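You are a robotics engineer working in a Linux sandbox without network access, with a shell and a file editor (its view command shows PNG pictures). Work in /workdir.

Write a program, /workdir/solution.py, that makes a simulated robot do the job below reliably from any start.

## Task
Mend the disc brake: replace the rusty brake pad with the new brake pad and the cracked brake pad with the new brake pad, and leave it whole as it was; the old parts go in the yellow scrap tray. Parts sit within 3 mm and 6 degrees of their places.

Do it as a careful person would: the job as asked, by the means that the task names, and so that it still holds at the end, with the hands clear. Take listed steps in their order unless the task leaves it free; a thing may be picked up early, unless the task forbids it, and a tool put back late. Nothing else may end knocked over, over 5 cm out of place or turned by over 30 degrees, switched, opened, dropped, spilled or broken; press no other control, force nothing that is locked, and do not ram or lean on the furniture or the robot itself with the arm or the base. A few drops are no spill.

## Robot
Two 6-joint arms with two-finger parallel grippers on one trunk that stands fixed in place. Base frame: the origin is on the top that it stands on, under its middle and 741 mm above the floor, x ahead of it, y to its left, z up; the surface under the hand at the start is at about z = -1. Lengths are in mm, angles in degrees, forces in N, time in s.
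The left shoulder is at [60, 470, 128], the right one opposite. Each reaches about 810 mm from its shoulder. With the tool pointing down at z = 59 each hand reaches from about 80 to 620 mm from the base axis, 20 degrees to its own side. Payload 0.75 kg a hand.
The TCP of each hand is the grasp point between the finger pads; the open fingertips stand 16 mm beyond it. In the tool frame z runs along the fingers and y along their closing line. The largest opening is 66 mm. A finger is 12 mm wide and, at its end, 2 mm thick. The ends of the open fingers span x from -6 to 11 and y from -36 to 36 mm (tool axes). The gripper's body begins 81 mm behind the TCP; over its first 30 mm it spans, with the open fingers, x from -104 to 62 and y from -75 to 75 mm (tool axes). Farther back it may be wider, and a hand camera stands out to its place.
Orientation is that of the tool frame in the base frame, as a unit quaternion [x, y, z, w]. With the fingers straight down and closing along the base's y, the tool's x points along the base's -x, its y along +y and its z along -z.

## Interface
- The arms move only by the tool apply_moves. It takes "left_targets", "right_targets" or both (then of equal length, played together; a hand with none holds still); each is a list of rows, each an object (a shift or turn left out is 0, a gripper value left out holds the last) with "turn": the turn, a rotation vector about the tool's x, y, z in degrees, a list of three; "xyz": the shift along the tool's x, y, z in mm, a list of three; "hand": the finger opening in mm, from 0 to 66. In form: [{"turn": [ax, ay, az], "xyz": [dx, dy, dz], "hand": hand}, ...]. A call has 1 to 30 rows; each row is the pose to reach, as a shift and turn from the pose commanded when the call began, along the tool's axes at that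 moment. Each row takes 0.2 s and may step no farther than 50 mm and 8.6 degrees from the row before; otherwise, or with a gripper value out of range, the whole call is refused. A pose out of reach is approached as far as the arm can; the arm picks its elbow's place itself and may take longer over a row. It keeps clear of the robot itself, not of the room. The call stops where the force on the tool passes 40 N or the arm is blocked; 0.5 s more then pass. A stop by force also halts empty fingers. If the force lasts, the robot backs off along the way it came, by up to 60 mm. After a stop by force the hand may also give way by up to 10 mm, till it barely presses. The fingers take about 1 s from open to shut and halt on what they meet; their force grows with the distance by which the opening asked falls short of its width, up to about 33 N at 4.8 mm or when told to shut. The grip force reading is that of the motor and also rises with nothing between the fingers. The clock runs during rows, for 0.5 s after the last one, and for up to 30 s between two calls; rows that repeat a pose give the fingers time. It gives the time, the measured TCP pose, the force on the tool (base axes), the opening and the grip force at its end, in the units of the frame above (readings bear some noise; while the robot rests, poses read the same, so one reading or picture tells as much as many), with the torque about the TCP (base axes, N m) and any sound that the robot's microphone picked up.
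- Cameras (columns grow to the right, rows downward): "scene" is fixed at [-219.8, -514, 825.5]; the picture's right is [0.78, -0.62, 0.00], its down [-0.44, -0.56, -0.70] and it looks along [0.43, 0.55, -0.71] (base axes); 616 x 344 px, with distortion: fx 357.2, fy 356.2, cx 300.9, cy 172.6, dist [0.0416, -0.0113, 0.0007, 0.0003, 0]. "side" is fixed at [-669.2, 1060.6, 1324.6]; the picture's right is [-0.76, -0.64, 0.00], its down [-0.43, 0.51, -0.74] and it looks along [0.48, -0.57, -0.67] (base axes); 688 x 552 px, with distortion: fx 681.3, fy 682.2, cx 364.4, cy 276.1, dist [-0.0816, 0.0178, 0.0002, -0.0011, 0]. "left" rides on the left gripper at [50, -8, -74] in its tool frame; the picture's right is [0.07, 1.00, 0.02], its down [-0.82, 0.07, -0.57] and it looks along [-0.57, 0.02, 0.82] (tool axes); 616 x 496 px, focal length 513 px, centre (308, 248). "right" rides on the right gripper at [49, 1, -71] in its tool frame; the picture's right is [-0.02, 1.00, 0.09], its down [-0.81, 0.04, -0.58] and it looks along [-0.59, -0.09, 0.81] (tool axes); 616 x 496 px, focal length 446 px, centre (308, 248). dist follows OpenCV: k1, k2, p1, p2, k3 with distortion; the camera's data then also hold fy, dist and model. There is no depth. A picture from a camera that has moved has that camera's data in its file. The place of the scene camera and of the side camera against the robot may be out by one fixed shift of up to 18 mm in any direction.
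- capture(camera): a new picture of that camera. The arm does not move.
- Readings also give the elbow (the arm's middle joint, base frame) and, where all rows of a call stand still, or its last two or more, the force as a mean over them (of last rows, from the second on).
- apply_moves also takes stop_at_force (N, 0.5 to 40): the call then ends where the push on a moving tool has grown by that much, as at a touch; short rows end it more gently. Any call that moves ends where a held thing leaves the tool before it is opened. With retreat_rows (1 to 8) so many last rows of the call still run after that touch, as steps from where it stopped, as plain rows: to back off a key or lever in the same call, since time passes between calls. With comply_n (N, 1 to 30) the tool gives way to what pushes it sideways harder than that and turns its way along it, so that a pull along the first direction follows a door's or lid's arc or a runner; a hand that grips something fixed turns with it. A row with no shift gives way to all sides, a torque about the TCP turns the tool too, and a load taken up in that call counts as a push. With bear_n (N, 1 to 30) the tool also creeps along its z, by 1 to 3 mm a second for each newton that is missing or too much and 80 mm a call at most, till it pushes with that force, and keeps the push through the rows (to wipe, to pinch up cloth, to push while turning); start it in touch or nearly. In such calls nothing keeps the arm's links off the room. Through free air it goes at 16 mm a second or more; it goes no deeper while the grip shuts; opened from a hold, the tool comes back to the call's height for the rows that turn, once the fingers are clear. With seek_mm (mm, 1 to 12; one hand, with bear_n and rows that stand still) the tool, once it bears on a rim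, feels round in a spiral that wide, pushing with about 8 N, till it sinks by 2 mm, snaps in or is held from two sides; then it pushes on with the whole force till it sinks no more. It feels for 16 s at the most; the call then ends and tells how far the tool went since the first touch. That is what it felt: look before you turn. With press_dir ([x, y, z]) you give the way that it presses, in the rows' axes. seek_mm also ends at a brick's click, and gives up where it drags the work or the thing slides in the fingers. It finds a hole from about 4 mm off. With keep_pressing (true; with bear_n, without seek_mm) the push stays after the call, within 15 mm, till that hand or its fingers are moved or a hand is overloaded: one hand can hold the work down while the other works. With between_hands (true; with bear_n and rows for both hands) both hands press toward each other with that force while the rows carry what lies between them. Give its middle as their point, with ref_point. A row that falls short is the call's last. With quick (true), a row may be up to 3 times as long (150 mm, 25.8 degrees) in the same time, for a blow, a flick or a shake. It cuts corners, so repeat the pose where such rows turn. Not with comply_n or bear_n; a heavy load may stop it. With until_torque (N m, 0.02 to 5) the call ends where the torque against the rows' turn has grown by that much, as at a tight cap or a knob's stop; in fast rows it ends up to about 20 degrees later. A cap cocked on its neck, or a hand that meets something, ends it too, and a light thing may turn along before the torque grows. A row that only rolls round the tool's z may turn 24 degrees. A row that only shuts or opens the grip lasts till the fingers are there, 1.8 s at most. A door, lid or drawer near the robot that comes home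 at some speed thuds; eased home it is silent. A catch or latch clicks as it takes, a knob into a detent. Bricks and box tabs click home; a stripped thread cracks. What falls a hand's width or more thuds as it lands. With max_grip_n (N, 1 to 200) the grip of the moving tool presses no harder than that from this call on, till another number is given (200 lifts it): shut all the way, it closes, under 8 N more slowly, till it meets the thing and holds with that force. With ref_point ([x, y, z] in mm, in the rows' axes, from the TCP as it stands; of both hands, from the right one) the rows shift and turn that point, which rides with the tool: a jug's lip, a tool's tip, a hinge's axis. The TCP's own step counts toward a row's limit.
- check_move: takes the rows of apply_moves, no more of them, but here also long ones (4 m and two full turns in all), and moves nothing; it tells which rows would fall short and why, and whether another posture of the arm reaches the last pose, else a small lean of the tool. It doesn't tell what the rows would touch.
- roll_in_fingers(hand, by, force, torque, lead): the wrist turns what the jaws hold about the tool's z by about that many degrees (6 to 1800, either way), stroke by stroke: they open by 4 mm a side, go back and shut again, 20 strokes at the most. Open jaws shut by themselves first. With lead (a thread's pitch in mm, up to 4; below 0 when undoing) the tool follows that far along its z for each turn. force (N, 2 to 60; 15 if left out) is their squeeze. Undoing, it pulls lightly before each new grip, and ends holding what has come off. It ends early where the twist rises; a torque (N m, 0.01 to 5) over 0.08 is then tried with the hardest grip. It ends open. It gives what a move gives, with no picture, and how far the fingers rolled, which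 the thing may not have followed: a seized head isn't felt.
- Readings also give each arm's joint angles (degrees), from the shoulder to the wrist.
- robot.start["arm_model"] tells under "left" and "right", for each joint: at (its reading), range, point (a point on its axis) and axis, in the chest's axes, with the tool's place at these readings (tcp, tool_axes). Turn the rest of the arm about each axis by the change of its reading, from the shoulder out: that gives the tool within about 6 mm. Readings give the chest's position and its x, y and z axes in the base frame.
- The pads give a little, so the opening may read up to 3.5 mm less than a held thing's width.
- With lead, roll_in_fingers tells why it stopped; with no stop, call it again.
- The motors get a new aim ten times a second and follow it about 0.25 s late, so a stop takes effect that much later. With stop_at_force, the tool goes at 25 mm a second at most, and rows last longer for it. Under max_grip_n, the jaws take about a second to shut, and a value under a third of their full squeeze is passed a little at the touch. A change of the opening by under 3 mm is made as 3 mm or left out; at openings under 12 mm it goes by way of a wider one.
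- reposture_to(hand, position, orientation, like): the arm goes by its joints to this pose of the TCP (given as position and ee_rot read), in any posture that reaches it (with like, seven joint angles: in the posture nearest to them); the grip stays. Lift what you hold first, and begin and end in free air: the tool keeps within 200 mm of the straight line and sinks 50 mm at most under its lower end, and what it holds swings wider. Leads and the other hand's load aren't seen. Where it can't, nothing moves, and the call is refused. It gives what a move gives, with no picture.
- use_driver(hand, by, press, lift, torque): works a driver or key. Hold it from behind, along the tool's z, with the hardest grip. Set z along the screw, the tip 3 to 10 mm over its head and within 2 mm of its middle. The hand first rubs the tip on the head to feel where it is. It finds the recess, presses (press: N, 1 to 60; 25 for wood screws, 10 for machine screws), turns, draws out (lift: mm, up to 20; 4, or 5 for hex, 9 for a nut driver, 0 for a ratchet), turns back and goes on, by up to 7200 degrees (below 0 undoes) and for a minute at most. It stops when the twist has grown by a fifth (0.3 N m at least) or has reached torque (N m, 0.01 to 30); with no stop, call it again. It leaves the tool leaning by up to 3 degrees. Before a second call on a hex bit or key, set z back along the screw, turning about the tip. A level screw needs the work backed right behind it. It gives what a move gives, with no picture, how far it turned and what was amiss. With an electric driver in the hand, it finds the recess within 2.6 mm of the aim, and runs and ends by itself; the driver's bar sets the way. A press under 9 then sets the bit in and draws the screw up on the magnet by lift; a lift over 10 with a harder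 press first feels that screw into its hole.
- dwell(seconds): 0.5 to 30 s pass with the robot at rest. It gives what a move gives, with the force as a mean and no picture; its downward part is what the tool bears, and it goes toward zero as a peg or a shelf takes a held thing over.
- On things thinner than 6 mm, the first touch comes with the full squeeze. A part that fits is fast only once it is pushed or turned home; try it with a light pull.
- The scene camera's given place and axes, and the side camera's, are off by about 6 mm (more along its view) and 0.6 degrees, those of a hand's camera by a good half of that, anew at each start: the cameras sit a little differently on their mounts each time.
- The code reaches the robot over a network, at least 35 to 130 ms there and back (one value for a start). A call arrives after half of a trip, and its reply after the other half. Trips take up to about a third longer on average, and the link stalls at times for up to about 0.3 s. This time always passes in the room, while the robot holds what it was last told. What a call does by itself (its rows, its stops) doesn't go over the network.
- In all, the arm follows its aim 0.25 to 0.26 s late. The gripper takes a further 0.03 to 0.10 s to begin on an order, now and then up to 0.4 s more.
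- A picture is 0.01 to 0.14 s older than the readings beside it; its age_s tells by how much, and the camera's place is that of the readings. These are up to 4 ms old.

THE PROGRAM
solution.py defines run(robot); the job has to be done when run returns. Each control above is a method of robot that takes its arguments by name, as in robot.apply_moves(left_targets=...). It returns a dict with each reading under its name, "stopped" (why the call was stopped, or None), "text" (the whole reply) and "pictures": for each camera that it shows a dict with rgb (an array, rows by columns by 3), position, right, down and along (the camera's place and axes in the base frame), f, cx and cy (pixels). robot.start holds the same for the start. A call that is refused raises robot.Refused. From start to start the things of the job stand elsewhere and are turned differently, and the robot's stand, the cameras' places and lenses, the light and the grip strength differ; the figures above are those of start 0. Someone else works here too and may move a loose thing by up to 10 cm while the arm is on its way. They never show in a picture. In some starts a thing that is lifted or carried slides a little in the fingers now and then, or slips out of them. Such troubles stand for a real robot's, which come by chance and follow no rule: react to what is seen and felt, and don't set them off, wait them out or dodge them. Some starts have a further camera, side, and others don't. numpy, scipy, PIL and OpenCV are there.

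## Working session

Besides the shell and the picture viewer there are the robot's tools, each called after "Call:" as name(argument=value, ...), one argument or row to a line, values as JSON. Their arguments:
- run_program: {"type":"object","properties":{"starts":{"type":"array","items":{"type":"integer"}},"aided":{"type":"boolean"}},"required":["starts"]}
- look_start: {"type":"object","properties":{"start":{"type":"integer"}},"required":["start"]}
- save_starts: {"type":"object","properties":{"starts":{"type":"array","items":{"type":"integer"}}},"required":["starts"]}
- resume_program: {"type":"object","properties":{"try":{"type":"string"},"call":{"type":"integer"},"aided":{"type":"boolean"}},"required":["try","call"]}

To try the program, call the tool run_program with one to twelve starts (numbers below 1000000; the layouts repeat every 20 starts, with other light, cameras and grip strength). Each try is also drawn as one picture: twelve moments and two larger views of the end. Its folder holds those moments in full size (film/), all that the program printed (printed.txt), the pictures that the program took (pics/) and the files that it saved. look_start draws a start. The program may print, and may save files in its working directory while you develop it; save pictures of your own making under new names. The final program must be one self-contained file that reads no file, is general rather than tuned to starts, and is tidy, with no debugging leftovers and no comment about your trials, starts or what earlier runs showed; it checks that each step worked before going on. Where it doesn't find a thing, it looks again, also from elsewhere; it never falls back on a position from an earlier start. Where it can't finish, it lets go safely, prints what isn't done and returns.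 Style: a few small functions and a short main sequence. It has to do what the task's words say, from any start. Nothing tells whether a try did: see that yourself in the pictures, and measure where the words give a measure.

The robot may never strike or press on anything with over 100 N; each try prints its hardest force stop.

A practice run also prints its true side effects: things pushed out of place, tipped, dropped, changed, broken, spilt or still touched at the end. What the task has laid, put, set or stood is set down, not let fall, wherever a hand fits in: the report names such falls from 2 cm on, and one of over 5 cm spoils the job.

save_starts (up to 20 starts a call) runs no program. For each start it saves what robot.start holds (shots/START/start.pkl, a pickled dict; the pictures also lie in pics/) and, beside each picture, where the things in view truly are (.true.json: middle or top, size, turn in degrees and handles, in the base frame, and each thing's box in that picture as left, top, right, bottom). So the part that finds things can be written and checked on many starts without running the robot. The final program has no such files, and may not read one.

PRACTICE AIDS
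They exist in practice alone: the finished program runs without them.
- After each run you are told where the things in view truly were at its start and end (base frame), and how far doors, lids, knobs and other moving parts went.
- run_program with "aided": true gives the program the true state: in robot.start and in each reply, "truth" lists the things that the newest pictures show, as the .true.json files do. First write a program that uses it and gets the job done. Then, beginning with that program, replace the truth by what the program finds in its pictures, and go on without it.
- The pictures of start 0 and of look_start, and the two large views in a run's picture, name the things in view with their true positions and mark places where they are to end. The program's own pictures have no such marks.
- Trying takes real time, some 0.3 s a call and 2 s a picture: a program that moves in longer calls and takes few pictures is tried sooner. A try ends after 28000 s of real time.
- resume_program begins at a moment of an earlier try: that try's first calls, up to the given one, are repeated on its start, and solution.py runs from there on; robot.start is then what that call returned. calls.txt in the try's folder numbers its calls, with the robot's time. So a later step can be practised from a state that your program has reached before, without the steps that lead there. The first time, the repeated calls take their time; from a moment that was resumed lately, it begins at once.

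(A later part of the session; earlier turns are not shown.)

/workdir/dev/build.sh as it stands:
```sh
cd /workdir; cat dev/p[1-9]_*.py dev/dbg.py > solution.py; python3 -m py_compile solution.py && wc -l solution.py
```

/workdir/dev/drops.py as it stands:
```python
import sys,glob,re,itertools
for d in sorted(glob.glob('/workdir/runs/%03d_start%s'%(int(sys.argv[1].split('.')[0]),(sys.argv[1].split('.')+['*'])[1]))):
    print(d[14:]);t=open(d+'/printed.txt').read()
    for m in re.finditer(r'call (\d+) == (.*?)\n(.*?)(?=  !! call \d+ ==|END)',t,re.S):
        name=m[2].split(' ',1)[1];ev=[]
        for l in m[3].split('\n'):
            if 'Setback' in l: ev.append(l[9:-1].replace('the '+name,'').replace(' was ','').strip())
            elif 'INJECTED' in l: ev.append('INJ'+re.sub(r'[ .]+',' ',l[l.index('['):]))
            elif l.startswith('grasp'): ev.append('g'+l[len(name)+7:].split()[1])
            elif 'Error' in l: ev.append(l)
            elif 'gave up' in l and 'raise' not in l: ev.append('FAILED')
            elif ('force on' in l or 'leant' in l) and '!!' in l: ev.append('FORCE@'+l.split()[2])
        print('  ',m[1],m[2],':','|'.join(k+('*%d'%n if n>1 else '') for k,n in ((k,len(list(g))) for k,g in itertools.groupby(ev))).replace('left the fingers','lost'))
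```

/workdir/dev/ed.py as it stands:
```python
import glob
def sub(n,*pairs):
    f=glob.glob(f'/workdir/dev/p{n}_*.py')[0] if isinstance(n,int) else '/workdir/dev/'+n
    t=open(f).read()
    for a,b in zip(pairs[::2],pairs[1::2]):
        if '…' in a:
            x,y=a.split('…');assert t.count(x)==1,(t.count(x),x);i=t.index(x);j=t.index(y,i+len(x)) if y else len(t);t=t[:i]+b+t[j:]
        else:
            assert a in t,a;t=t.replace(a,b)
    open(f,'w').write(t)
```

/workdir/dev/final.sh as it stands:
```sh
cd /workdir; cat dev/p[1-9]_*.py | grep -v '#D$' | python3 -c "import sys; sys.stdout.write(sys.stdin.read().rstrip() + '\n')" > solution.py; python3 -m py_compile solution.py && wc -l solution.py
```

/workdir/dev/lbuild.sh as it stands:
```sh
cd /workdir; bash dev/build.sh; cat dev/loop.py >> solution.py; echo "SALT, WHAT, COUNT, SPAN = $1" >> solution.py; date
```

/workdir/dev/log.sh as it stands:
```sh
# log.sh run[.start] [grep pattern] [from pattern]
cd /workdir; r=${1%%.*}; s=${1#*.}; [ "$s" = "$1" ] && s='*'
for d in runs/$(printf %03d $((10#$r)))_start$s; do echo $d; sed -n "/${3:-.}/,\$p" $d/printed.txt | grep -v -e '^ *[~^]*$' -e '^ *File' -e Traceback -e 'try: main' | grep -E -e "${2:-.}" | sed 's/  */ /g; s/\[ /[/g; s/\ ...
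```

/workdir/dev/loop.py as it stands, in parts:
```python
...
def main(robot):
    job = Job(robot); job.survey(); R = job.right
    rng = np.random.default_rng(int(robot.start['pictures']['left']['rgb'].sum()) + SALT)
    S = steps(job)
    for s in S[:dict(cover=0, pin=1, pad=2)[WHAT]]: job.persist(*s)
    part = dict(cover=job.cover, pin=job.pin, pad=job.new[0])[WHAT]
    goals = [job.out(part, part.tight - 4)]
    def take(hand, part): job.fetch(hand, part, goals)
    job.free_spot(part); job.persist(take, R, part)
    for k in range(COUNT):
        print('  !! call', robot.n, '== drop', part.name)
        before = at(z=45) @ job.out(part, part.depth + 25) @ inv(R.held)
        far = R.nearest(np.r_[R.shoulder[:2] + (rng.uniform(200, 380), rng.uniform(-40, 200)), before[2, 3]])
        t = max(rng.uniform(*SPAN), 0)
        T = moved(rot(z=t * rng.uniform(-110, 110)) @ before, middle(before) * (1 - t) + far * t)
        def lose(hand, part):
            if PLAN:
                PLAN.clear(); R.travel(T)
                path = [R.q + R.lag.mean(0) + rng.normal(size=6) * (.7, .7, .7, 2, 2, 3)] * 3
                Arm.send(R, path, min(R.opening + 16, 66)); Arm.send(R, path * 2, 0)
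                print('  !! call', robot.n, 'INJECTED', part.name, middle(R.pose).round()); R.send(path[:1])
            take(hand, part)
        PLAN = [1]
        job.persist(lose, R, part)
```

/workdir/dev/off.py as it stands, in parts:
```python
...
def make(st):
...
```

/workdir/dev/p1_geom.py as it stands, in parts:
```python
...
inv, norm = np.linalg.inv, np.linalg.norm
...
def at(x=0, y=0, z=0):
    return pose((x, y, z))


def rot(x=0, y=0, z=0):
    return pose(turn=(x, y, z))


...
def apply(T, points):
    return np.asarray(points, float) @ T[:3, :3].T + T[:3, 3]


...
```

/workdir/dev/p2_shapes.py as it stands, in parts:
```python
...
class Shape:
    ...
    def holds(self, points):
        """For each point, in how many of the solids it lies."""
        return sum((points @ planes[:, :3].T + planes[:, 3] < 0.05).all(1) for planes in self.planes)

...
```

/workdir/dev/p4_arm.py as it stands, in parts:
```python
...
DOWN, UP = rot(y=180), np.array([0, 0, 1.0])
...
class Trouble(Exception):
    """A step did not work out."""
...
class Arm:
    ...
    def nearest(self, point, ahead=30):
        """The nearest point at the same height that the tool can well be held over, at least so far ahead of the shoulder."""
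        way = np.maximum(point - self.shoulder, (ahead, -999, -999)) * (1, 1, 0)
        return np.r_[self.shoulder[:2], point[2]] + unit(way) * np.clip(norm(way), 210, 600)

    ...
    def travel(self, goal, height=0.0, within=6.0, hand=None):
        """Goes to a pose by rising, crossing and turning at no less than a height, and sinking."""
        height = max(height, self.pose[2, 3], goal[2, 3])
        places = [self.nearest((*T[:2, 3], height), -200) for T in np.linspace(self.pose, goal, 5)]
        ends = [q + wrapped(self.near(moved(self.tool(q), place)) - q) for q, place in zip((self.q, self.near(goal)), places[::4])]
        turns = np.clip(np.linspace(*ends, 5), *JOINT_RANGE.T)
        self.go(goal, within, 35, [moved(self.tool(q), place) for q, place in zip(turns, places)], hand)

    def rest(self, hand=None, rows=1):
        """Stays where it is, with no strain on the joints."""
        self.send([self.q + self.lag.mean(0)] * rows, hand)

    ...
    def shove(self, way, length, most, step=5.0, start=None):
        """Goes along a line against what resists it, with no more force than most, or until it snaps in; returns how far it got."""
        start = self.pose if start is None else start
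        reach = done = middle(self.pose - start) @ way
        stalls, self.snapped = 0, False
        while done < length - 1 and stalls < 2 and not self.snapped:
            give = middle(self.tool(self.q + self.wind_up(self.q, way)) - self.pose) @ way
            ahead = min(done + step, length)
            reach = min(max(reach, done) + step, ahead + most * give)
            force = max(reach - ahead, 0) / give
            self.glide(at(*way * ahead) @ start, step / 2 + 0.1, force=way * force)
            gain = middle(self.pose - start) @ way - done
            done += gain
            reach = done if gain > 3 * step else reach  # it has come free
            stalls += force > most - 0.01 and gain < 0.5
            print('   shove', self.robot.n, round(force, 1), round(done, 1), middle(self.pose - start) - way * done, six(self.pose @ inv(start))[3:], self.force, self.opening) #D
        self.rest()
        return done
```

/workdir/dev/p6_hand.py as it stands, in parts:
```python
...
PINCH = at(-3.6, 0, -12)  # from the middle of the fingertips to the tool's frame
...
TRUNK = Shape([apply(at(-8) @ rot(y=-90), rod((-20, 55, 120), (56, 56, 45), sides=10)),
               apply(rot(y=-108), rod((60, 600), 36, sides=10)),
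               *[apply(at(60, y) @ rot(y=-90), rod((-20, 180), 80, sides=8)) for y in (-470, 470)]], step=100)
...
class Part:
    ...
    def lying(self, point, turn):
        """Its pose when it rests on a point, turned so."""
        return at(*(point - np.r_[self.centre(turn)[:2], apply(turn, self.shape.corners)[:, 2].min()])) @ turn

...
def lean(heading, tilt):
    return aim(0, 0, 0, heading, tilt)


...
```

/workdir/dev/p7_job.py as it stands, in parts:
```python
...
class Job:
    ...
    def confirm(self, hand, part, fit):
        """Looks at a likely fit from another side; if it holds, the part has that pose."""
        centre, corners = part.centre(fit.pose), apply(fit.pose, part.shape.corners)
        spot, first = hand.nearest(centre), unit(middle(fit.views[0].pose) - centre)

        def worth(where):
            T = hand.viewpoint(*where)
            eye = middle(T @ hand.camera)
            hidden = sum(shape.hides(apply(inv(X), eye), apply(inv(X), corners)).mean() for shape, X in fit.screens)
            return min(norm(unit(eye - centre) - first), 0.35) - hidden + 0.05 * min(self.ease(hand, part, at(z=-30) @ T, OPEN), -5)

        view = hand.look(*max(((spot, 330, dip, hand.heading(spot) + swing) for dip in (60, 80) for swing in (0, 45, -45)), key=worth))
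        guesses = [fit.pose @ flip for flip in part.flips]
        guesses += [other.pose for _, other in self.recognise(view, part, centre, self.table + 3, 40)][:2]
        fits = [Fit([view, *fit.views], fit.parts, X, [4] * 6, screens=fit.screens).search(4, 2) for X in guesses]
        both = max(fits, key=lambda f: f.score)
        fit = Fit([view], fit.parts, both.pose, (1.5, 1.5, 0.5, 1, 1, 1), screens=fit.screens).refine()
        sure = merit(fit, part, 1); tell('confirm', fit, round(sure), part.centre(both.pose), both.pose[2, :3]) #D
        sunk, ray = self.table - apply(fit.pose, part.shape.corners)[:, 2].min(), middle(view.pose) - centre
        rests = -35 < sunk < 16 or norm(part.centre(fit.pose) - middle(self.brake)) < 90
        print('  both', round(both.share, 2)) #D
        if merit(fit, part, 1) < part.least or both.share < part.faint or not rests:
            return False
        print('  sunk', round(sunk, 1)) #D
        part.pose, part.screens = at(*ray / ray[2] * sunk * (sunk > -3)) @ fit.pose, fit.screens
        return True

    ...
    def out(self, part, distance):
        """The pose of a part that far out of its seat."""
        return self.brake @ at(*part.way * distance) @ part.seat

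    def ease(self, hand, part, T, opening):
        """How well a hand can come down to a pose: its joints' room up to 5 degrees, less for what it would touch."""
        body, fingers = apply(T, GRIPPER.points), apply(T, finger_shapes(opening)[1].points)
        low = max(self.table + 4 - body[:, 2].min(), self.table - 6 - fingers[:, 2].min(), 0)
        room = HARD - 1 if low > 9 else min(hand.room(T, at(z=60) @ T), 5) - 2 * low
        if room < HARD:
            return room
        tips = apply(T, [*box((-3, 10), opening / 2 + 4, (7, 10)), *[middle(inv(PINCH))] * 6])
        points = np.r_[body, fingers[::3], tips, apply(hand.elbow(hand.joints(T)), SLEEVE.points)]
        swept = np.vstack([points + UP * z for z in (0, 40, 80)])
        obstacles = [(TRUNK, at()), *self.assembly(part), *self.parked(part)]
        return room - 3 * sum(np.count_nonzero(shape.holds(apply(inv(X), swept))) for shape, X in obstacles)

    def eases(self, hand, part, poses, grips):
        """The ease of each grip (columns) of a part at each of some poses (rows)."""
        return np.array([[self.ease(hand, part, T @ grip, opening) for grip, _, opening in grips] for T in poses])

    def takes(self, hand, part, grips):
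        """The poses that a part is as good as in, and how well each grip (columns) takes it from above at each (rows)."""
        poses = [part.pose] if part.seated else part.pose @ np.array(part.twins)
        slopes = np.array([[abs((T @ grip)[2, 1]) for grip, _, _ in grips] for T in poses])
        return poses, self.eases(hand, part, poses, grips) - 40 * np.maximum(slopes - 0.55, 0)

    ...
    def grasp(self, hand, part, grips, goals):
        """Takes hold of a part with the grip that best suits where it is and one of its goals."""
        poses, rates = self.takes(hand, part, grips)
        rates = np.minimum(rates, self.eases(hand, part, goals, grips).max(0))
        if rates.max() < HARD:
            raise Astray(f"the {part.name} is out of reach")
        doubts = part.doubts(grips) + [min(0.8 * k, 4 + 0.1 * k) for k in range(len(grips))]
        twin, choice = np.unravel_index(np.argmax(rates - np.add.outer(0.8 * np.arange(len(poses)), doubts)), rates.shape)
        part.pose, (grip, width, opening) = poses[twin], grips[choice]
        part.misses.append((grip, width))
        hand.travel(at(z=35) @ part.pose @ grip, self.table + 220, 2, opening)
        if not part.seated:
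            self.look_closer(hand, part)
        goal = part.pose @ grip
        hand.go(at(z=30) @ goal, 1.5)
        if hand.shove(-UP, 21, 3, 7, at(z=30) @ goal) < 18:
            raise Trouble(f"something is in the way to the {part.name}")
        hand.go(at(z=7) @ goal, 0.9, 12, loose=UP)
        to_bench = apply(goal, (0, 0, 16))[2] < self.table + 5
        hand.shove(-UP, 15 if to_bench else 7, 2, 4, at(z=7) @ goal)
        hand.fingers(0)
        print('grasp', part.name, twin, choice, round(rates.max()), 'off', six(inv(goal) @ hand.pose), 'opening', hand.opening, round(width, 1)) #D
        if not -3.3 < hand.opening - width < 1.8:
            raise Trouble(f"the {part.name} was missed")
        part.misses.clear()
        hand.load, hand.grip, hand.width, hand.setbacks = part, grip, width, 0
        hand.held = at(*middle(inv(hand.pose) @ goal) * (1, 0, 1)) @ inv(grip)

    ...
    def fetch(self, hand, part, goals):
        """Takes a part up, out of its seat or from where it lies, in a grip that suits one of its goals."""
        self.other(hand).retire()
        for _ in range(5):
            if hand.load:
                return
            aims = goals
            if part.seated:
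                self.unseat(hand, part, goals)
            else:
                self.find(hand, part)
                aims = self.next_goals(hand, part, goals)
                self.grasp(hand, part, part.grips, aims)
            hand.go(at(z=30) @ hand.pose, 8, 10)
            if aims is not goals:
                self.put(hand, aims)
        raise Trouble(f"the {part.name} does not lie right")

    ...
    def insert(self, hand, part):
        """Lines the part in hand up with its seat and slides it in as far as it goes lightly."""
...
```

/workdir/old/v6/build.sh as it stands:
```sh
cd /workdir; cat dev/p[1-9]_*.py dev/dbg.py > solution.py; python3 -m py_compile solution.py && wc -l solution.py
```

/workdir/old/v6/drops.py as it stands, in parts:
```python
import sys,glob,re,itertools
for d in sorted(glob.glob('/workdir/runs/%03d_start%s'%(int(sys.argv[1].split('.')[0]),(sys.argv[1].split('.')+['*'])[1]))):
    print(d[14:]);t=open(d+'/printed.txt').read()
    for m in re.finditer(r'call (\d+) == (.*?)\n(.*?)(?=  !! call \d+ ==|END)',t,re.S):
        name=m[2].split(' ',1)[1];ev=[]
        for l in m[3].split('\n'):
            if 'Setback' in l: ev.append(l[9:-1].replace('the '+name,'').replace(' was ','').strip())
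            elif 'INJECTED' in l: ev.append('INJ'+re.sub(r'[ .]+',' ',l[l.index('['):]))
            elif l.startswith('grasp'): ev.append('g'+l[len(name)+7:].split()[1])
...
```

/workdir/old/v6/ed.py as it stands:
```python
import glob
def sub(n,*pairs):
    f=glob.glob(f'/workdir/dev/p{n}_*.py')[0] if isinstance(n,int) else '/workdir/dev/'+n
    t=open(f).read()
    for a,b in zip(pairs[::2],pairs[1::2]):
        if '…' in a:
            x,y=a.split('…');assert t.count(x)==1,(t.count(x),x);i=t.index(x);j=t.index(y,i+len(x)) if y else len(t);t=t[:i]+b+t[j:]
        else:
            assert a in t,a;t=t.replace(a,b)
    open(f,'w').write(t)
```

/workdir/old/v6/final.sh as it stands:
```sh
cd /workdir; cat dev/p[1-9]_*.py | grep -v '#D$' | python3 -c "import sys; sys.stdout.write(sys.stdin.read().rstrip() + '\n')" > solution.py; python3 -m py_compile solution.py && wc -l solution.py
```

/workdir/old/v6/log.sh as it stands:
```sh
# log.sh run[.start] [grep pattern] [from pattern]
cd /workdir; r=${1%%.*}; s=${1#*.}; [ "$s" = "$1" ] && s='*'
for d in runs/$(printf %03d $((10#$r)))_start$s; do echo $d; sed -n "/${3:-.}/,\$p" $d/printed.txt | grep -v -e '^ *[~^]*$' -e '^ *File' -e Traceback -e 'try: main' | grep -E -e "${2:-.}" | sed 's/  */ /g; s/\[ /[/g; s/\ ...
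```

View /workdir/pics/b.png

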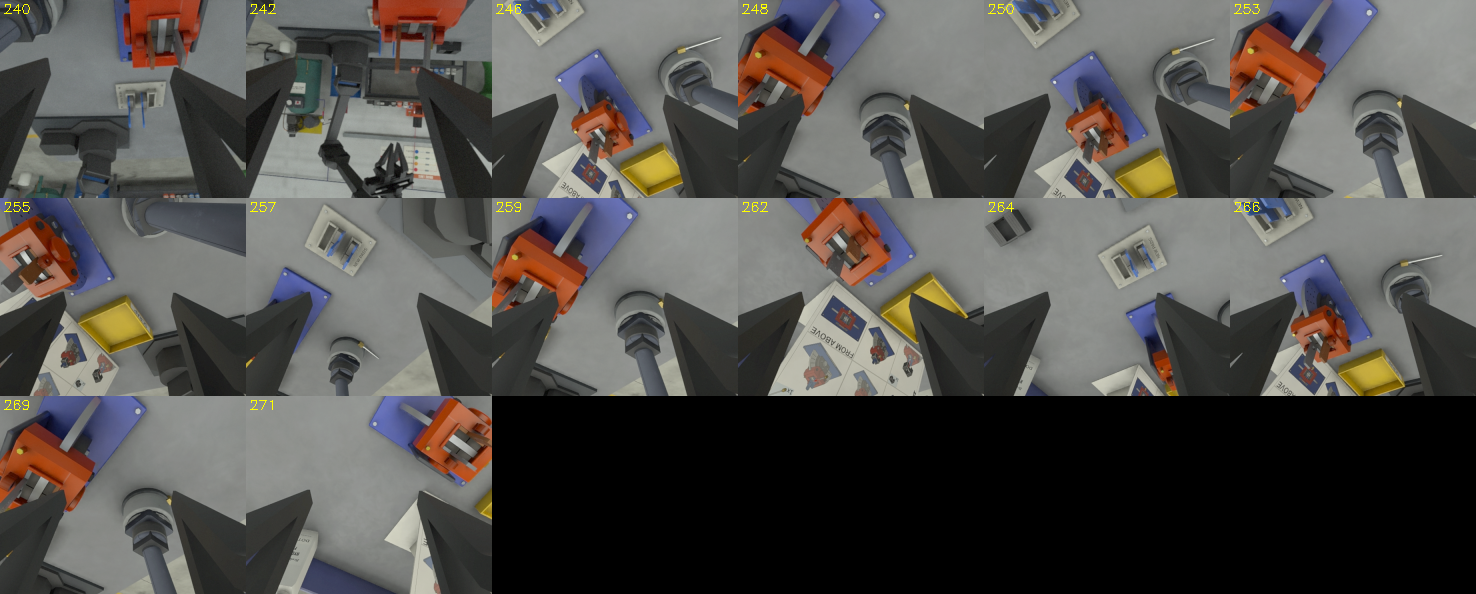

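View /workdir/pics/a.png

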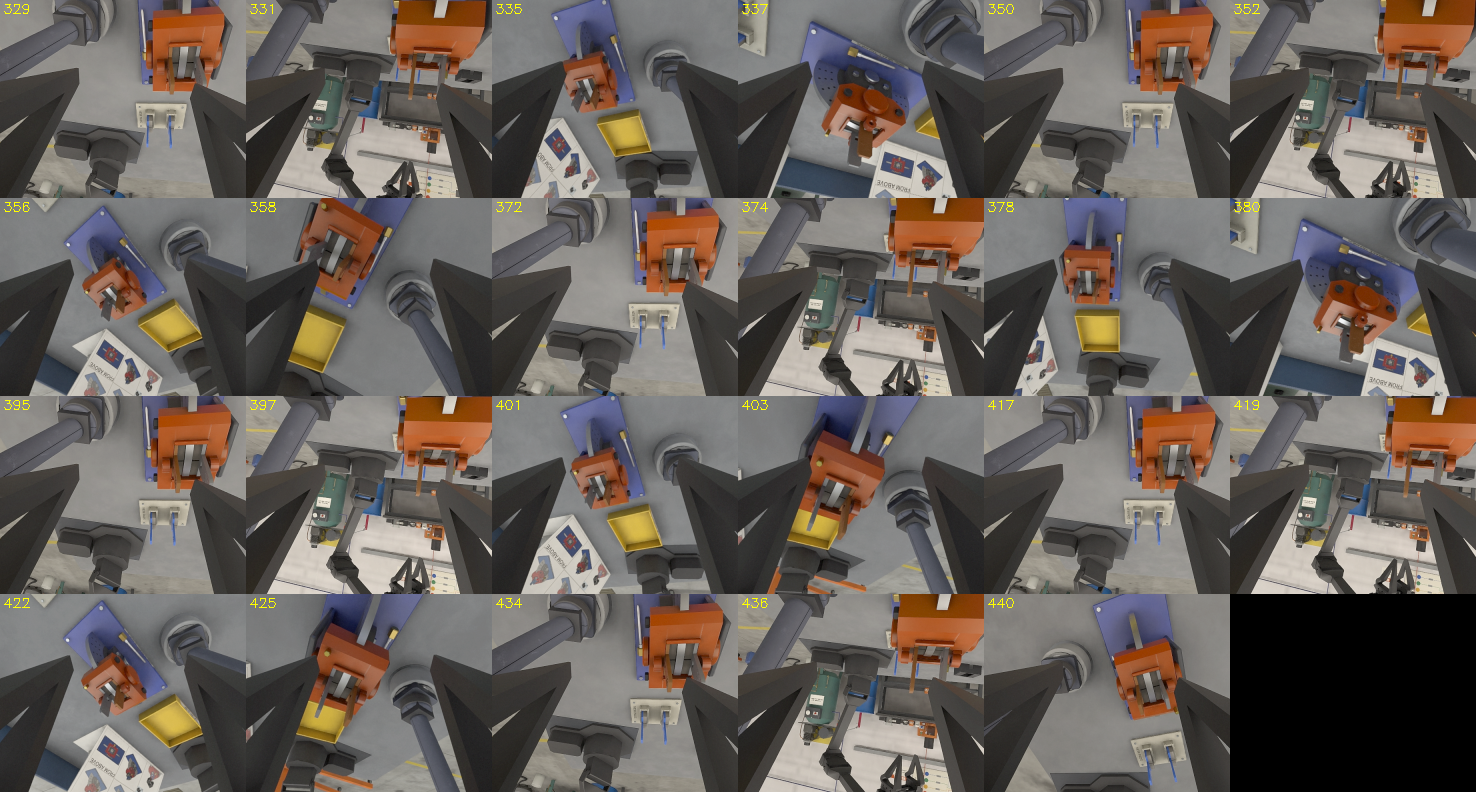

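```bash
cd /workdir && bash dev/final.sh && cat > /tmp/g4.py <<'E'
import sys; sys.path.insert(0,'/workdir/dev')
from off import *
rng=np.random.default_rng(0)
def G(xs,tilts,twists,op=18):
    return [(at(x,1.5,6.9)@rot(x=30)@lean(h+tw,t)@PINCH,w,w+op) for x,w in xs for t in tilts for h in (0,180) for tw in twists]
X=((-25,5.6),(-52,16.2),(28,5.6))
sets=dict(cur=G(X,(0,30,-30),(0,)),t15=G(X,(15,-15),(0,)),t45=G(X,(45,-45),(0,)),tw=G(X[::2],(0,30,-30),(30,-30)),narrow=G(X,(0,30,-30),(0,),8))
def rate(job,p): return [job.takes(job.right,p,g)[1].max() for g in sets.values()]
job,th,s=make(0); p=job.pin; p.seated=False
p.pose=p.lying(np.array([114,-33,job.table+9]),rot(z=106)@p.rests[0]); print(list(sets),np.array(rate(job,p)))
job,th,s=make(14); p=job.pin; p.seated=False
for x,y,a in ((109,-50,-60),(-53,-44,200),(-53,-44,169)):
    p.pose=p.lying(np.array([x,y,job.table]),rot(z=a)@p.rests[0]); print(np.array(rate(job,p)))
rows=[]
for st in (0,10,14,2,12):
    job,th,s=make(st); p=job.pin; p.seated=False; n=0
    while n<14:
        c=apply(job.brake,(rng.uniform(-130,-35),rng.uniform(-140,60),-136*s)); yaw=rng.uniform(0,360)
        on=apply(inv(job.brake),c)[0]>-67
        p.pose=p.lying(c+UP*(9.3*on+.3),rot(z=yaw)@p.rests[0]); P=apply(p.pose,p.shape.corners)
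        if TRUNK.holds(P).any() or job.caliper.holds(apply(inv(job.brake),P)).any(): continue
        n+=1; r=job.takes(job.right,p,sets['cur'])[1].max()
        if r<-2: print(st,apply(inv(job.brake),c)[:2],round(yaw),np.array(rate(job,p)),round(job.takes(job.left,p,sets['cur'])[1].max()),flush=True)
E
timeout 560 python3 /tmp/g4.py
```

```text
1326 solution.py
['cur', 't15', 't45', 'tw', 'narrow'] [-14. -14. -12.  -4. -14.]
[-9. -7. -5. -2. -5.]
[5. 1. 4. 4. 5.]
[-1. -4. -3. -2.  2.]
0 [-61. -35.] 112 [-3. -1.  5.  5. -3.] -12
0 [-96. -26.] 116 [-2. -1.  3.  5.  2.] -5
0 [-111.   48.] 131 [-12. -19. -12. -13. -12.] -13
0 [-54.  45.] 96 [-13. -13. -13. -13. -13.] -10
0 [-53. -28.] 104 [ -4. -11.  -1. -12.  -4.] -12
10 [-52. -57.] 299 [-10.  -7. -13.  -1.  -5.] -12
10 [-84.  55.] 279 [ -8.   2. -13.  -7.  -1.] 2
10 [-46. -38.] 124 [-20. -16. -13. -13. -20.] -14
10 [-39.  45.] 269 [-12. -13. -13. -12. -12.] -10
10 [-57.  43.] 46 [-12. -12. -13.  -0. -12.] -3
14 [-63.  18.] 288 [ -2. -13. -11. -12.  -2.] 5
14 [-59.  30.] 50 [-13. -13.  -7. -11. -13.] -12
14 [-43. -45.] 311 [-15.  -1. -13. -13.  -9.] -10
12 [-50.  12.] 249 [ -4. -14. -13. -12. -10.] -8
12 [-43.  25.] 64 [-12. -15. -13. -12. -12.] -12
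```

```bash
cd /workdir/dev && cat > /tmp/e.py <<'E'
from ed import sub
sub(7,'for z in (0, 40, 80)])','for z in (0, 40, 80, 140)])',
'spot, first = hand.nearest(centre), unit','spot, first = hand.nearest(centre, -130), unit',
'''        hand.travel(at(z=35) @ part.pose @ grip, self.table + 220, 2, opening)
''','''        above, cramped = at(z=35) @ part.pose @ grip, rates[twin, choice] < 3 and not part.seated
        hand.travel(at(z=140 * cramped) @ above, self.table + 220, 2, opening)
        if cramped:
            hand.sink(above, 140)
''','''        if hand.shove(-UP, 21, 3, 7, at(z=30) @ goal) < 18:
            raise Trouble(f"something is in the way to the {part.name}")
''','''        hand.sink(at(z=9) @ goal, 21)
''')
sub(4,'''        self.rest()
        return done
''','''        self.rest()
        return done

    def sink(self, goal, depth):
        """Feels its way down to a pose from so far above it."""
        if self.shove(-UP, depth, 3, 7, at(z=depth) @ goal) < depth - 3:
            raise Trouble(f"something is in the way of the {self.side} hand")
''')
E
PYTHONPATH=. python3 /tmp/e.py && cd .. && bash dev/lbuild.sh "0,'pad',6,(-0.05,0.8)"
```

```text
1393 solution.py
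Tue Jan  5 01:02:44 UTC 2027
```

Call:
run_program(
  starts=[1020,1022,1023,1030,1034,1038],
  aided=true,
)

```text
start 1020: the program ran to its end; ended at 3234 s after 2076 calls; force stops 0; side effects: none; picture: runs/056_start1020/film.png
truly, at the start (base frame, mm): new brake pad middle [168.0, -274.0, 54.0], turned -79.0 degrees; new brake pad middle [224.0, -263.0, 54.0], turned -79.0 degrees; pad pin middle [157.0, -11.0, 144.0], turned -79.0 degrees; pad cover middle [167.0, -9.0, 151.0], turned -79.0 degrees; rusty brake pad middle [155.0, -11.0, 142.0], turned -79.0 degrees; cracked brake pad middle [180.0, -7.0, 142.0], turned 101.0 degrees; yellow scrap tray top [112.0, 254.0, 3.0], turned -76.0 degrees; leaflet middle [378.0, 395.0, 126.0], turned -80.0 degrees; brake cleaner can middle [506.0, 663.0, 108.0], turned -51.0 degrees; hydraulic fluid bottle middle [611.0, -87.0, 103.0], turned -53.0 degrees; scrap tray middle [112.0, 254.0, 16.0], turned -76.0 degrees
truly, at the end (base frame, mm): new brake pad middle [168.0, -274.0, 54.0], turned -79.0 degrees; new brake pad middle [444.0, -310.0, 46.0], turned -148.0 degrees; pad pin middle [353.0, -291.0, 4.0], turned -58.0 degrees; pad cover middle [431.0, -393.0, 15.0], turned 180.0 degrees; rusty brake pad middle [155.0, -11.0, 142.0], turned -79.0 degrees; cracked brake pad middle [180.0, -7.0, 142.0], turned 101.0 degrees; yellow scrap tray top [112.0, 254.0, 3.0], turned -76.0 degrees; hydraulic fluid bottle middle [611.0, -87.0, 103.0], turned -53.0 degrees; leaflet middle [378.0, 395.0, 126.0], turned -80.0 degrees; scrap tray middle [112.0, 254.0, 16.0], turned -76.0 degrees

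start 1022: the program ran to its end; ended at 2936 s after 1943 calls; force stops 0; side effects: none; picture: runs/056_start1022/film.png
truly, at the start (base frame, mm): new brake pad middle [118.0, -339.0, 47.0], turned -105.0 degrees; new brake pad middle [172.0, -353.0, 47.0], turned -105.0 degrees; pad pin middle [221.0, -97.0, 135.0], turned -105.0 degrees; pad cover middle [231.0, -100.0, 142.0], turned -105.0 degrees; rusty brake pad middle [220.0, -97.0, 133.0], turned -105.0 degrees; cracked brake pad middle [243.0, -103.0, 133.0], turned 75.0 degrees; yellow scrap tray top [270.0, 185.0, -2.0], turned -110.0 degrees; scrap tray middle [270.0, 185.0, 10.0], turned -110.0 degrees
truly, at the end (base frame, mm): new brake pad middle [449.0, -320.0, 1.0], turned -31.0 degrees; new brake pad middle [172.0, -353.0, 47.0], turned -105.0 degrees; pad pin middle [332.0, -332.0, -1.0], turned -60.0 degrees; pad cover middle [409.0, -419.0, 10.0], turned 179.0 degrees; rusty brake pad middle [220.0, -97.0, 133.0], turned -105.0 degrees; cracked brake pad middle [243.0, -103.0, 133.0], turned 75.0 degrees; yellow scrap tray top [270.0, 185.0, -2.0], turned -110.0 degrees; hydraulic fluid bottle middle [632.0, -234.0, 94.0], turned -53.0 degrees; scrap tray middle [270.0, 185.0, 10.0], turned -110.0 degrees; leaflet middle [600.0, 133.0, 133.0], turned -103.0 degrees

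start 1023: the program ran to its end; ended at 3684 s after 2347 calls; force stops 0; side effects: none; picture: runs/056_start1023/film.png
truly, at the start (base frame, mm): new brake pad middle [281.0, -236.0, 46.0], turned -86.0 degrees; new brake pad middle [339.0, -232.0, 46.0], turned -86.0 degrees; pad pin middle [302.0, 26.0, 138.0], turned -86.0 degrees; pad cover middle [312.0, 27.0, 145.0], turned -86.0 degrees; rusty brake pad middle [300.0, 26.0, 135.0], turned -86.0 degrees; cracked brake pad middle [325.0, 28.0, 135.0], turned 94.0 degrees; yellow scrap tray top [292.0, 294.0, -5.0], turned -94.0 degrees; scrap tray middle [292.0, 294.0, 9.0], turned -94.0 degrees
truly, at the end (base frame, mm): new brake pad middle [333.0, -350.0, 39.0], turned -149.0 degrees; new brake pad middle [454.0, -481.0, 39.0], turned 180.0 degrees; pad pin middle [362.0, -510.0, -4.0], turned -88.0 degrees; pad cover middle [407.0, -408.0, 7.0], turned 179.0 degrees; rusty brake pad middle [300.0, 26.0, 135.0], turned -86.0 degrees; cracked brake pad middle [325.0, 28.0, 135.0], turned 94.0 degrees; yellow scrap tray top [292.0, 294.0, -5.0], turned -94.0 degrees; scrap tray middle [292.0, 294.0, 9.0], turned -94.0 degrees; leaflet middle [545.0, 385.0, 115.0], turned -78.0 degrees

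start 1030: the program ran to its end; ended at 3431 s after 2304 calls; force stops 0; side effects: none; picture: runs/056_start1030/film.png
truly, at the start (base frame, mm): new brake pad middle [191.0, -258.0, 55.0], turned -82.0 degrees; new brake pad middle [249.0, -250.0, 55.0], turned -82.0 degrees; pad pin middle [192.0, 4.0, 147.0], turned -82.0 degrees; pad cover middle [203.0, 6.0, 154.0], turned -82.0 degrees; rusty brake pad middle [191.0, 4.0, 145.0], turned -82.0 degrees; cracked brake pad middle [216.0, 8.0, 145.0], turned 98.0 degrees; yellow scrap tray top [172.0, 268.0, 3.0], turned -91.0 degrees; leaflet middle [493.0, 394.0, 123.0], turned -77.0 degrees; brake cleaner can middle [501.0, 705.0, 102.0], turned -58.0 degrees; scrap tray middle [172.0, 268.0, 16.0], turned -91.0 degrees; hydraulic fluid bottle middle [623.0, -17.0, 102.0], turned -105.0 degrees
truly, at the end (base frame, mm): new brake pad middle [191.0, -258.0, 55.0], turned -82.0 degrees; new brake pad middle [346.0, -324.0, 48.0], turned -149.0 degrees; pad pin middle [382.0, -519.0, 5.0], turned -92.0 degrees; pad cover middle [413.0, -410.0, 16.0], turned 179.0 degrees; rusty brake pad middle [191.0, 4.0, 145.0], turned -82.0 degrees; cracked brake pad middle [216.0, 8.0, 145.0], turned 98.0 degrees; yellow scrap tray top [172.0, 268.0, 3.0], turned -91.0 degrees; scrap tray middle [172.0, 268.0, 16.0], turned -91.0 degrees; leaflet middle [493.0, 394.0, 123.0], turned -77.0 degrees; hydraulic fluid bottle middle [623.0, -17.0, 102.0], turned -105.0 degrees

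start 1034: the program ran to its end; ended at 3303 s after 2181 calls; force stops 0; side effects: none; picture: runs/056_start1034/film.png
truly, at the start (base frame, mm): new brake pad middle [168.0, -267.0, 44.0], turned -87.0 degrees; new brake pad middle [203.0, -270.0, 44.0], turned -85.0 degrees; pad pin middle [191.0, -6.0, 132.0], turned -87.0 degrees; pad cover middle [201.0, -5.0, 138.0], turned -87.0 degrees; rusty brake pad middle [189.0, -6.0, 129.0], turned -87.0 degrees; cracked brake pad middle [213.0, -4.0, 129.0], turned 93.0 degrees; yellow scrap tray top [189.0, 274.0, -6.0], turned -82.0 degrees; leaflet middle [394.0, 287.0, 124.0], turned -84.0 degrees; scrap tray middle [189.0, 274.0, 7.0], turned -82.0 degrees; brake cleaner can middle [599.0, 632.0, 97.0], turned -47.0 degrees; hydraulic fluid bottle middle [653.0, -120.0, 92.0], turned -67.0 degrees
truly, at the end (base frame, mm): new brake pad middle [457.0, -317.0, 36.0], turned -149.0 degrees; new brake pad middle [203.0, -270.0, 44.0], turned -85.0 degrees; pad pin middle [372.0, -510.0, -5.0], turned -89.0 degrees; pad cover middle [416.0, -415.0, 6.0], turned 180.0 degrees; rusty brake pad middle [189.0, -6.0, 129.0], turned -87.0 degrees; cracked brake pad middle [213.0, -4.0, 129.0], turned 93.0 degrees; yellow scrap tray top [189.0, 274.0, -6.0], turned -82.0 degrees; hydraulic fluid bottle middle [653.0, -120.0, 92.0], turned -67.0 degrees; leaflet middle [394.0, 287.0, 124.0], turned -84.0 degrees; scrap tray middle [189.0, 274.0, 7.0], turned -82.0 degrees

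start 1038: the program ran to its end; ended at 3314 s after 2174 calls; force stops 0; side effects: none; picture: runs/056_start1038/film.png
truly, at the start (base frame, mm): new brake pad middle [195.0, -373.0, 49.0], turned -94.0 degrees; new brake pad middle [231.0, -392.0, 49.0], turned -96.0 degrees; pad pin middle [251.0, -117.0, 143.0], turned -94.0 degrees; pad cover middle [263.0, -117.0, 150.0], turned -94.0 degrees; rusty brake pad middle [250.0, -117.0, 140.0], turned -94.0 degrees; cracked brake pad middle [276.0, -118.0, 140.0], turned 86.0 degrees; yellow scrap tray top [283.0, 164.0, -4.0], turned -104.0 degrees
truly, at the end (base frame, mm): new brake pad middle [195.0, -373.0, 49.0], turned -94.0 degrees; new brake pad middle [457.0, -303.0, 41.0], turned -150.0 degrees; pad pin middle [387.0, -514.0, -3.0], turned -88.0 degrees; pad cover middle [428.0, -397.0, 8.0], turned 180.0 degrees; rusty brake pad middle [250.0, -117.0, 140.0], turned -94.0 degrees; cracked brake pad middle [276.0, -118.0, 140.0], turned 86.0 degrees; yellow scrap tray top [283.0, 164.0, -4.0], turned -104.0 degrees; hydraulic fluid bottle middle [628.0, -256.0, 95.0], turned -124.0 degrees; scrap tray middle [283.0, 164.0, 10.0], turned -104.0 degrees; leaflet middle [568.0, 176.0, 131.0], turned -77.0 degrees
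```

```bash
cd /workdir && bash dev/final.sh && python3 dev/drops.py 56 | sed 's/ drop new rear pad ://; s/|lost//; s/something is in the way of/WAY/g; s/does not lie right/NLR/g' | cut -c1-330; bash dev/log.sh 56.1023 '^grasp|Setback' | head -14 | cut -c1-150
```

```text
1333 solution.py
056_start1020
056_start1022
056_start1023
056_start1030
056_start1034
056_start1038
runs/056_start1023
grasp pad cover 0 0 5 off [2.9 0.1 2.2 -0.1 0.5 0.3] opening 46.4 46.8
grasp pad pin 0 1 5 off [-0.3 0.1 -0.9 0.2 0.1 0.8] opening 16.2 16.9
grasp pad pin 0 0 5 off [0.8 0 -0.7 -0.3 -0.1 0.7] opening 7.2 6.5
grasp new rear pad 0 0 5 off [0.6 0.5 0.5 0 0.1 -0.3] opening 3.6 4.5
grasp new rear pad 0 0 5 off [1.7 1.5 1.9 -0.4 0.6 0.1] opening 3.6 4.5
grasp new rear pad 0 0 5 off [2.5 0.8 -0.7 -0.2 0.4 0.2] opening 3.6 4.5
grasp new rear pad 0 0 5 off [0.4 1.2 0.6 -0.3 -0 0.1] opening 3.6 4.5
grasp new rear pad 0 0 5 off [0.7 1.1 0.7 -0.3 0.2 0.2] opening 3.6 4.5
Setback: the new rear pad does not lie right.
grasp new rear pad 0 0 5 off [3.4 3.2 3.5 -0.6 0.6 -0.1] opening 3.6 4.5
grasp new rear pad 0 0 5 off [-2 3.7 0.3 -0.8 -0.5 -0.8] opening 3.6 4.5
grasp new rear pad 0 0 5 off [4 0.7 2.2 -0.2 0.9 -0.2] opening 3.6 4.5
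grasp new rear pad 0 0 5 off [2.8 1.7 0.7 -0.1 0.5 -1.1] opening 3.6 4.5
```

```bash
cd /workdir && python3 - <<'E'
import sys; sys.path.insert(0,'/workdir/dev')
from off import *
job,th,s=make(3); job.pin.seated=False; job.pin.pose=at(350,-300,0); p=job.new[0]
for seated in (True,False):
    for o in job.old: o.seated=seated
    print('old pads seated',seated,job.eases(job.right,p,[job.out(p,0)],p.grips)[0][:10])
E
sed -i 's/pad=2)\[WHAT\]\]/pad=4)[WHAT]]/' dev/loop.py; bash dev/lbuild.sh "0,'pad',5,(-0.05,0.8)"
```

```text
old pads seated True [-19. -13. -20. -13. -25. -13. -19. -13. -13. -19.]
old pads seated False [-19.   5. -20.   5. -25.   5. -19.   5.   5. -19.]
1393 solution.py
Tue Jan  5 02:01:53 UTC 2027
```

Call:
run_program(
  starts=[1020,1022,1023,1030,1034,1038],
  aided=true,
)

```text
start 1020: the program ran to its end; ended at 3243 s after 983 calls; force stops 0; side effects: none; picture: runs/057_start1020/film.png
truly, at the start (base frame, mm): new brake pad middle [168.0, -274.0, 54.0], turned -79.0 degrees; new brake pad middle [224.0, -263.0, 54.0], turned -79.0 degrees; pad pin middle [157.0, -11.0, 144.0], turned -79.0 degrees; pad cover middle [167.0, -9.0, 151.0], turned -79.0 degrees; rusty brake pad middle [155.0, -11.0, 142.0], turned -79.0 degrees; cracked brake pad middle [180.0, -7.0, 142.0], turned 101.0 degrees; yellow scrap tray top [112.0, 254.0, 3.0], turned -76.0 degrees; leaflet middle [378.0, 395.0, 126.0], turned -80.0 degrees; brake cleaner can middle [506.0, 663.0, 108.0], turned -51.0 degrees; hydraulic fluid bottle middle [611.0, -87.0, 103.0], turned -53.0 degrees; scrap tray middle [112.0, 254.0, 16.0], turned -76.0 degrees
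truly, at the end (base frame, mm): new brake pad middle [473.0, -460.0, 6.0], turned -149.0 degrees; new brake pad middle [201.0, -416.0, 6.0], turned 62.0 degrees; pad pin middle [386.0, -505.0, 4.0], turned -94.0 degrees; pad cover middle [415.0, -475.0, 15.0], turned -176.0 degrees; rusty brake pad middle [148.0, 274.0, 10.0], turned -167.0 degrees; cracked brake pad middle [91.0, 259.0, 10.0], turned 9.0 degrees; yellow scrap tray top [113.0, 256.0, 3.0], turned -76.0 degrees; leaflet middle [378.0, 395.0, 126.0], turned -80.0 degrees; scrap tray middle [113.0, 256.0, 16.0], turned -76.0 degrees; hydraulic fluid bottle middle [611.0, -87.0, 103.0], turned -53.0 degrees

start 1022: the program ran to its end; ended at 1458 s after 662 calls; force stops 0; side effects: brake new0 is still touched; picture: runs/057_start1022/film.png
truly, at the start (base frame, mm): new brake pad middle [118.0, -339.0, 47.0], turned -105.0 degrees; new brake pad middle [172.0, -353.0, 47.0], turned -105.0 degrees; pad pin middle [221.0, -97.0, 135.0], turned -105.0 degrees; pad cover middle [231.0, -100.0, 142.0], turned -105.0 degrees; rusty brake pad middle [220.0, -97.0, 133.0], turned -105.0 degrees; cracked brake pad middle [243.0, -103.0, 133.0], turned 75.0 degrees; yellow scrap tray top [270.0, 185.0, -2.0], turned -110.0 degrees; scrap tray middle [270.0, 185.0, 10.0], turned -110.0 degrees
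truly, at the end (base frame, mm): new brake pad middle [-134.0, -312.0, 30.0], turned -148.0 degrees; new brake pad middle [191.0, -524.0, 20.0], turned -82.0 degrees; pad pin middle [455.0, -317.0, -1.0], turned 123.0 degrees; pad cover middle [408.0, -422.0, 10.0], turned -180.0 degrees; rusty brake pad middle [303.0, 183.0, 4.0], turned -21.0 degrees; cracked brake pad middle [243.0, 203.0, 4.0], turned 157.0 degrees; yellow scrap tray top [270.0, 185.0, -2.0], turned -110.0 degrees; scrap tray middle [270.0, 185.0, 10.0], turned -110.0 degrees

start 1023: the program ran to its end; ended at 2130 s after 663 calls; force stops 0; side effects: none; picture: runs/057_start1023/film.png
truly, at the start (base frame, mm): new brake pad middle [281.0, -236.0, 46.0], turned -86.0 degrees; new brake pad middle [339.0, -232.0, 46.0], turned -86.0 degrees; pad pin middle [302.0, 26.0, 138.0], turned -86.0 degrees; pad cover middle [312.0, 27.0, 145.0], turned -86.0 degrees; rusty brake pad middle [300.0, 26.0, 135.0], turned -86.0 degrees; cracked brake pad middle [325.0, 28.0, 135.0], turned 94.0 degrees; yellow scrap tray top [292.0, 294.0, -5.0], turned -94.0 degrees; scrap tray middle [292.0, 294.0, 9.0], turned -94.0 degrees
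truly, at the end (base frame, mm): new brake pad middle [394.0, -420.0, 16.0], turned -7.0 degrees; new brake pad middle [385.0, -37.0, 9.0], turned 119.0 degrees; pad pin middle [363.0, -515.0, -4.0], turned -95.0 degrees; pad cover middle [413.0, -476.0, 7.0], turned -164.0 degrees; rusty brake pad middle [327.0, 300.0, 2.0], turned -4.0 degrees; cracked brake pad middle [265.0, 304.0, 2.0], turned 175.0 degrees; yellow scrap tray top [292.0, 294.0, -5.0], turned -94.0 degrees; scrap tray middle [292.0, 294.0, 9.0], turned -94.0 degrees; hydraulic fluid bottle middle [769.0, -104.0, 106.0], turned -63.0 degrees; leaflet middle [545.0, 385.0, 115.0], turned -78.0 degrees

start 1030: the program ran to its end; ended at 1415 s after 656 calls; force stops 0; side effects: brake old1 is still touched; picture: runs/057_start1030/film.png
truly, at the start (base frame, mm): new brake pad middle [191.0, -258.0, 55.0], turned -82.0 degrees; new brake pad middle [249.0, -250.0, 55.0], turned -82.0 degrees; pad pin middle [192.0, 4.0, 147.0], turned -82.0 degrees; pad cover middle [203.0, 6.0, 154.0], turned -82.0 degrees; rusty brake pad middle [191.0, 4.0, 145.0], turned -82.0 degrees; cracked brake pad middle [216.0, 8.0, 145.0], turned 98.0 degrees; yellow scrap tray top [172.0, 268.0, 3.0], turned -91.0 degrees; leaflet middle [493.0, 394.0, 123.0], turned -77.0 degrees; brake cleaner can middle [501.0, 705.0, 102.0], turned -58.0 degrees; scrap tray middle [172.0, 268.0, 16.0], turned -91.0 degrees; hydraulic fluid bottle middle [623.0, -17.0, 102.0], turned -105.0 degrees
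truly, at the end (base frame, mm): new brake pad middle [191.0, -258.0, 55.0], turned -82.0 degrees; new brake pad middle [249.0, -250.0, 55.0], turned -82.0 degrees; pad pin middle [381.0, -517.0, 5.0], turned -90.0 degrees; pad cover middle [410.0, -411.0, 16.0], turned 178.0 degrees; rusty brake pad middle [215.0, 281.0, 10.0], turned -176.0 degrees; cracked brake pad middle [164.0, 298.0, 290.0], turned 66.0 degrees; yellow scrap tray top [172.0, 268.0, 3.0], turned -91.0 degrees; scrap tray middle [172.0, 268.0, 16.0], turned -91.0 degrees; leaflet middle [493.0, 394.0, 123.0], turned -77.0 degrees

start 1034: the program ran to its end; ended at 2056 s after 702 calls; force stops 2, the hardest at 48 N; side effects: brake scrap was pushed out of place; brake old1 is still touched; picture: runs/057_start1034/film.png
truly, at the start (base frame, mm): new brake pad middle [168.0, -267.0, 44.0], turned -87.0 degrees; new brake pad middle [203.0, -270.0, 44.0], turned -85.0 degrees; pad pin middle [191.0, -6.0, 132.0], turned -87.0 degrees; pad cover middle [201.0, -5.0, 138.0], turned -87.0 degrees; rusty brake pad middle [189.0, -6.0, 129.0], turned -87.0 degrees; cracked brake pad middle [213.0, -4.0, 129.0], turned 93.0 degrees; yellow scrap tray top [189.0, 274.0, -6.0], turned -82.0 degrees; leaflet middle [394.0, 287.0, 124.0], turned -84.0 degrees; scrap tray middle [189.0, 274.0, 7.0], turned -82.0 degrees; brake cleaner can middle [599.0, 632.0, 97.0], turned -47.0 degrees; hydraulic fluid bottle middle [653.0, -120.0, 92.0], turned -67.0 degrees
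truly, at the end (base frame, mm): new brake pad middle [168.0, -267.0, 44.0], turned -87.0 degrees; new brake pad middle [203.0, -270.0, 44.0], turned -85.0 degrees; pad pin middle [369.0, -509.0, -5.0], turned -91.0 degrees; pad cover middle [415.0, -419.0, 6.0], turned -180.0 degrees; rusty brake pad middle [125.0, 300.0, 1.0], turned -171.0 degrees; cracked brake pad middle [121.0, 282.0, 290.0], turned -157.0 degrees; yellow scrap tray top [81.0, 284.0, -6.0], turned -82.0 degrees; scrap tray middle [81.0, 284.0, 7.0], turned -82.0 degrees; leaflet middle [418.0, 434.0, 124.0], turned -113.0 degrees

start 1038: the program ran to its end; ended at 1405 s after 851 calls; force stops 2, the hardest at 40 N; side effects: brake old1 is still touched; picture: runs/057_start1038/film.png
truly, at the start (base frame, mm): new brake pad middle [195.0, -373.0, 49.0], turned -94.0 degrees; new brake pad middle [231.0, -392.0, 49.0], turned -96.0 degrees; pad pin middle [251.0, -117.0, 143.0], turned -94.0 degrees; pad cover middle [263.0, -117.0, 150.0], turned -94.0 degrees; rusty brake pad middle [250.0, -117.0, 140.0], turned -94.0 degrees; cracked brake pad middle [276.0, -118.0, 140.0], turned 86.0 degrees; yellow scrap tray top [283.0, 164.0, -4.0], turned -104.0 degrees
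truly, at the end (base frame, mm): new brake pad middle [195.0, -373.0, 49.0], turned -94.0 degrees; new brake pad middle [313.0, 174.0, 7.0], turned 38.0 degrees; pad pin middle [382.0, -500.0, -3.0], turned -87.0 degrees; pad cover middle [429.0, -393.0, 8.0], turned -179.0 degrees; rusty brake pad middle [319.0, 219.0, 3.0], turned -21.0 degrees; cracked brake pad middle [250.0, 223.0, 3.0], turned 157.0 degrees; yellow scrap tray top [291.0, 199.0, -4.0], turned -95.0 degrees; scrap tray middle [291.0, 199.0, 10.0], turned -95.0 degrees; leaflet middle [568.0, 176.0, 131.0], turned -77.0 degrees
```

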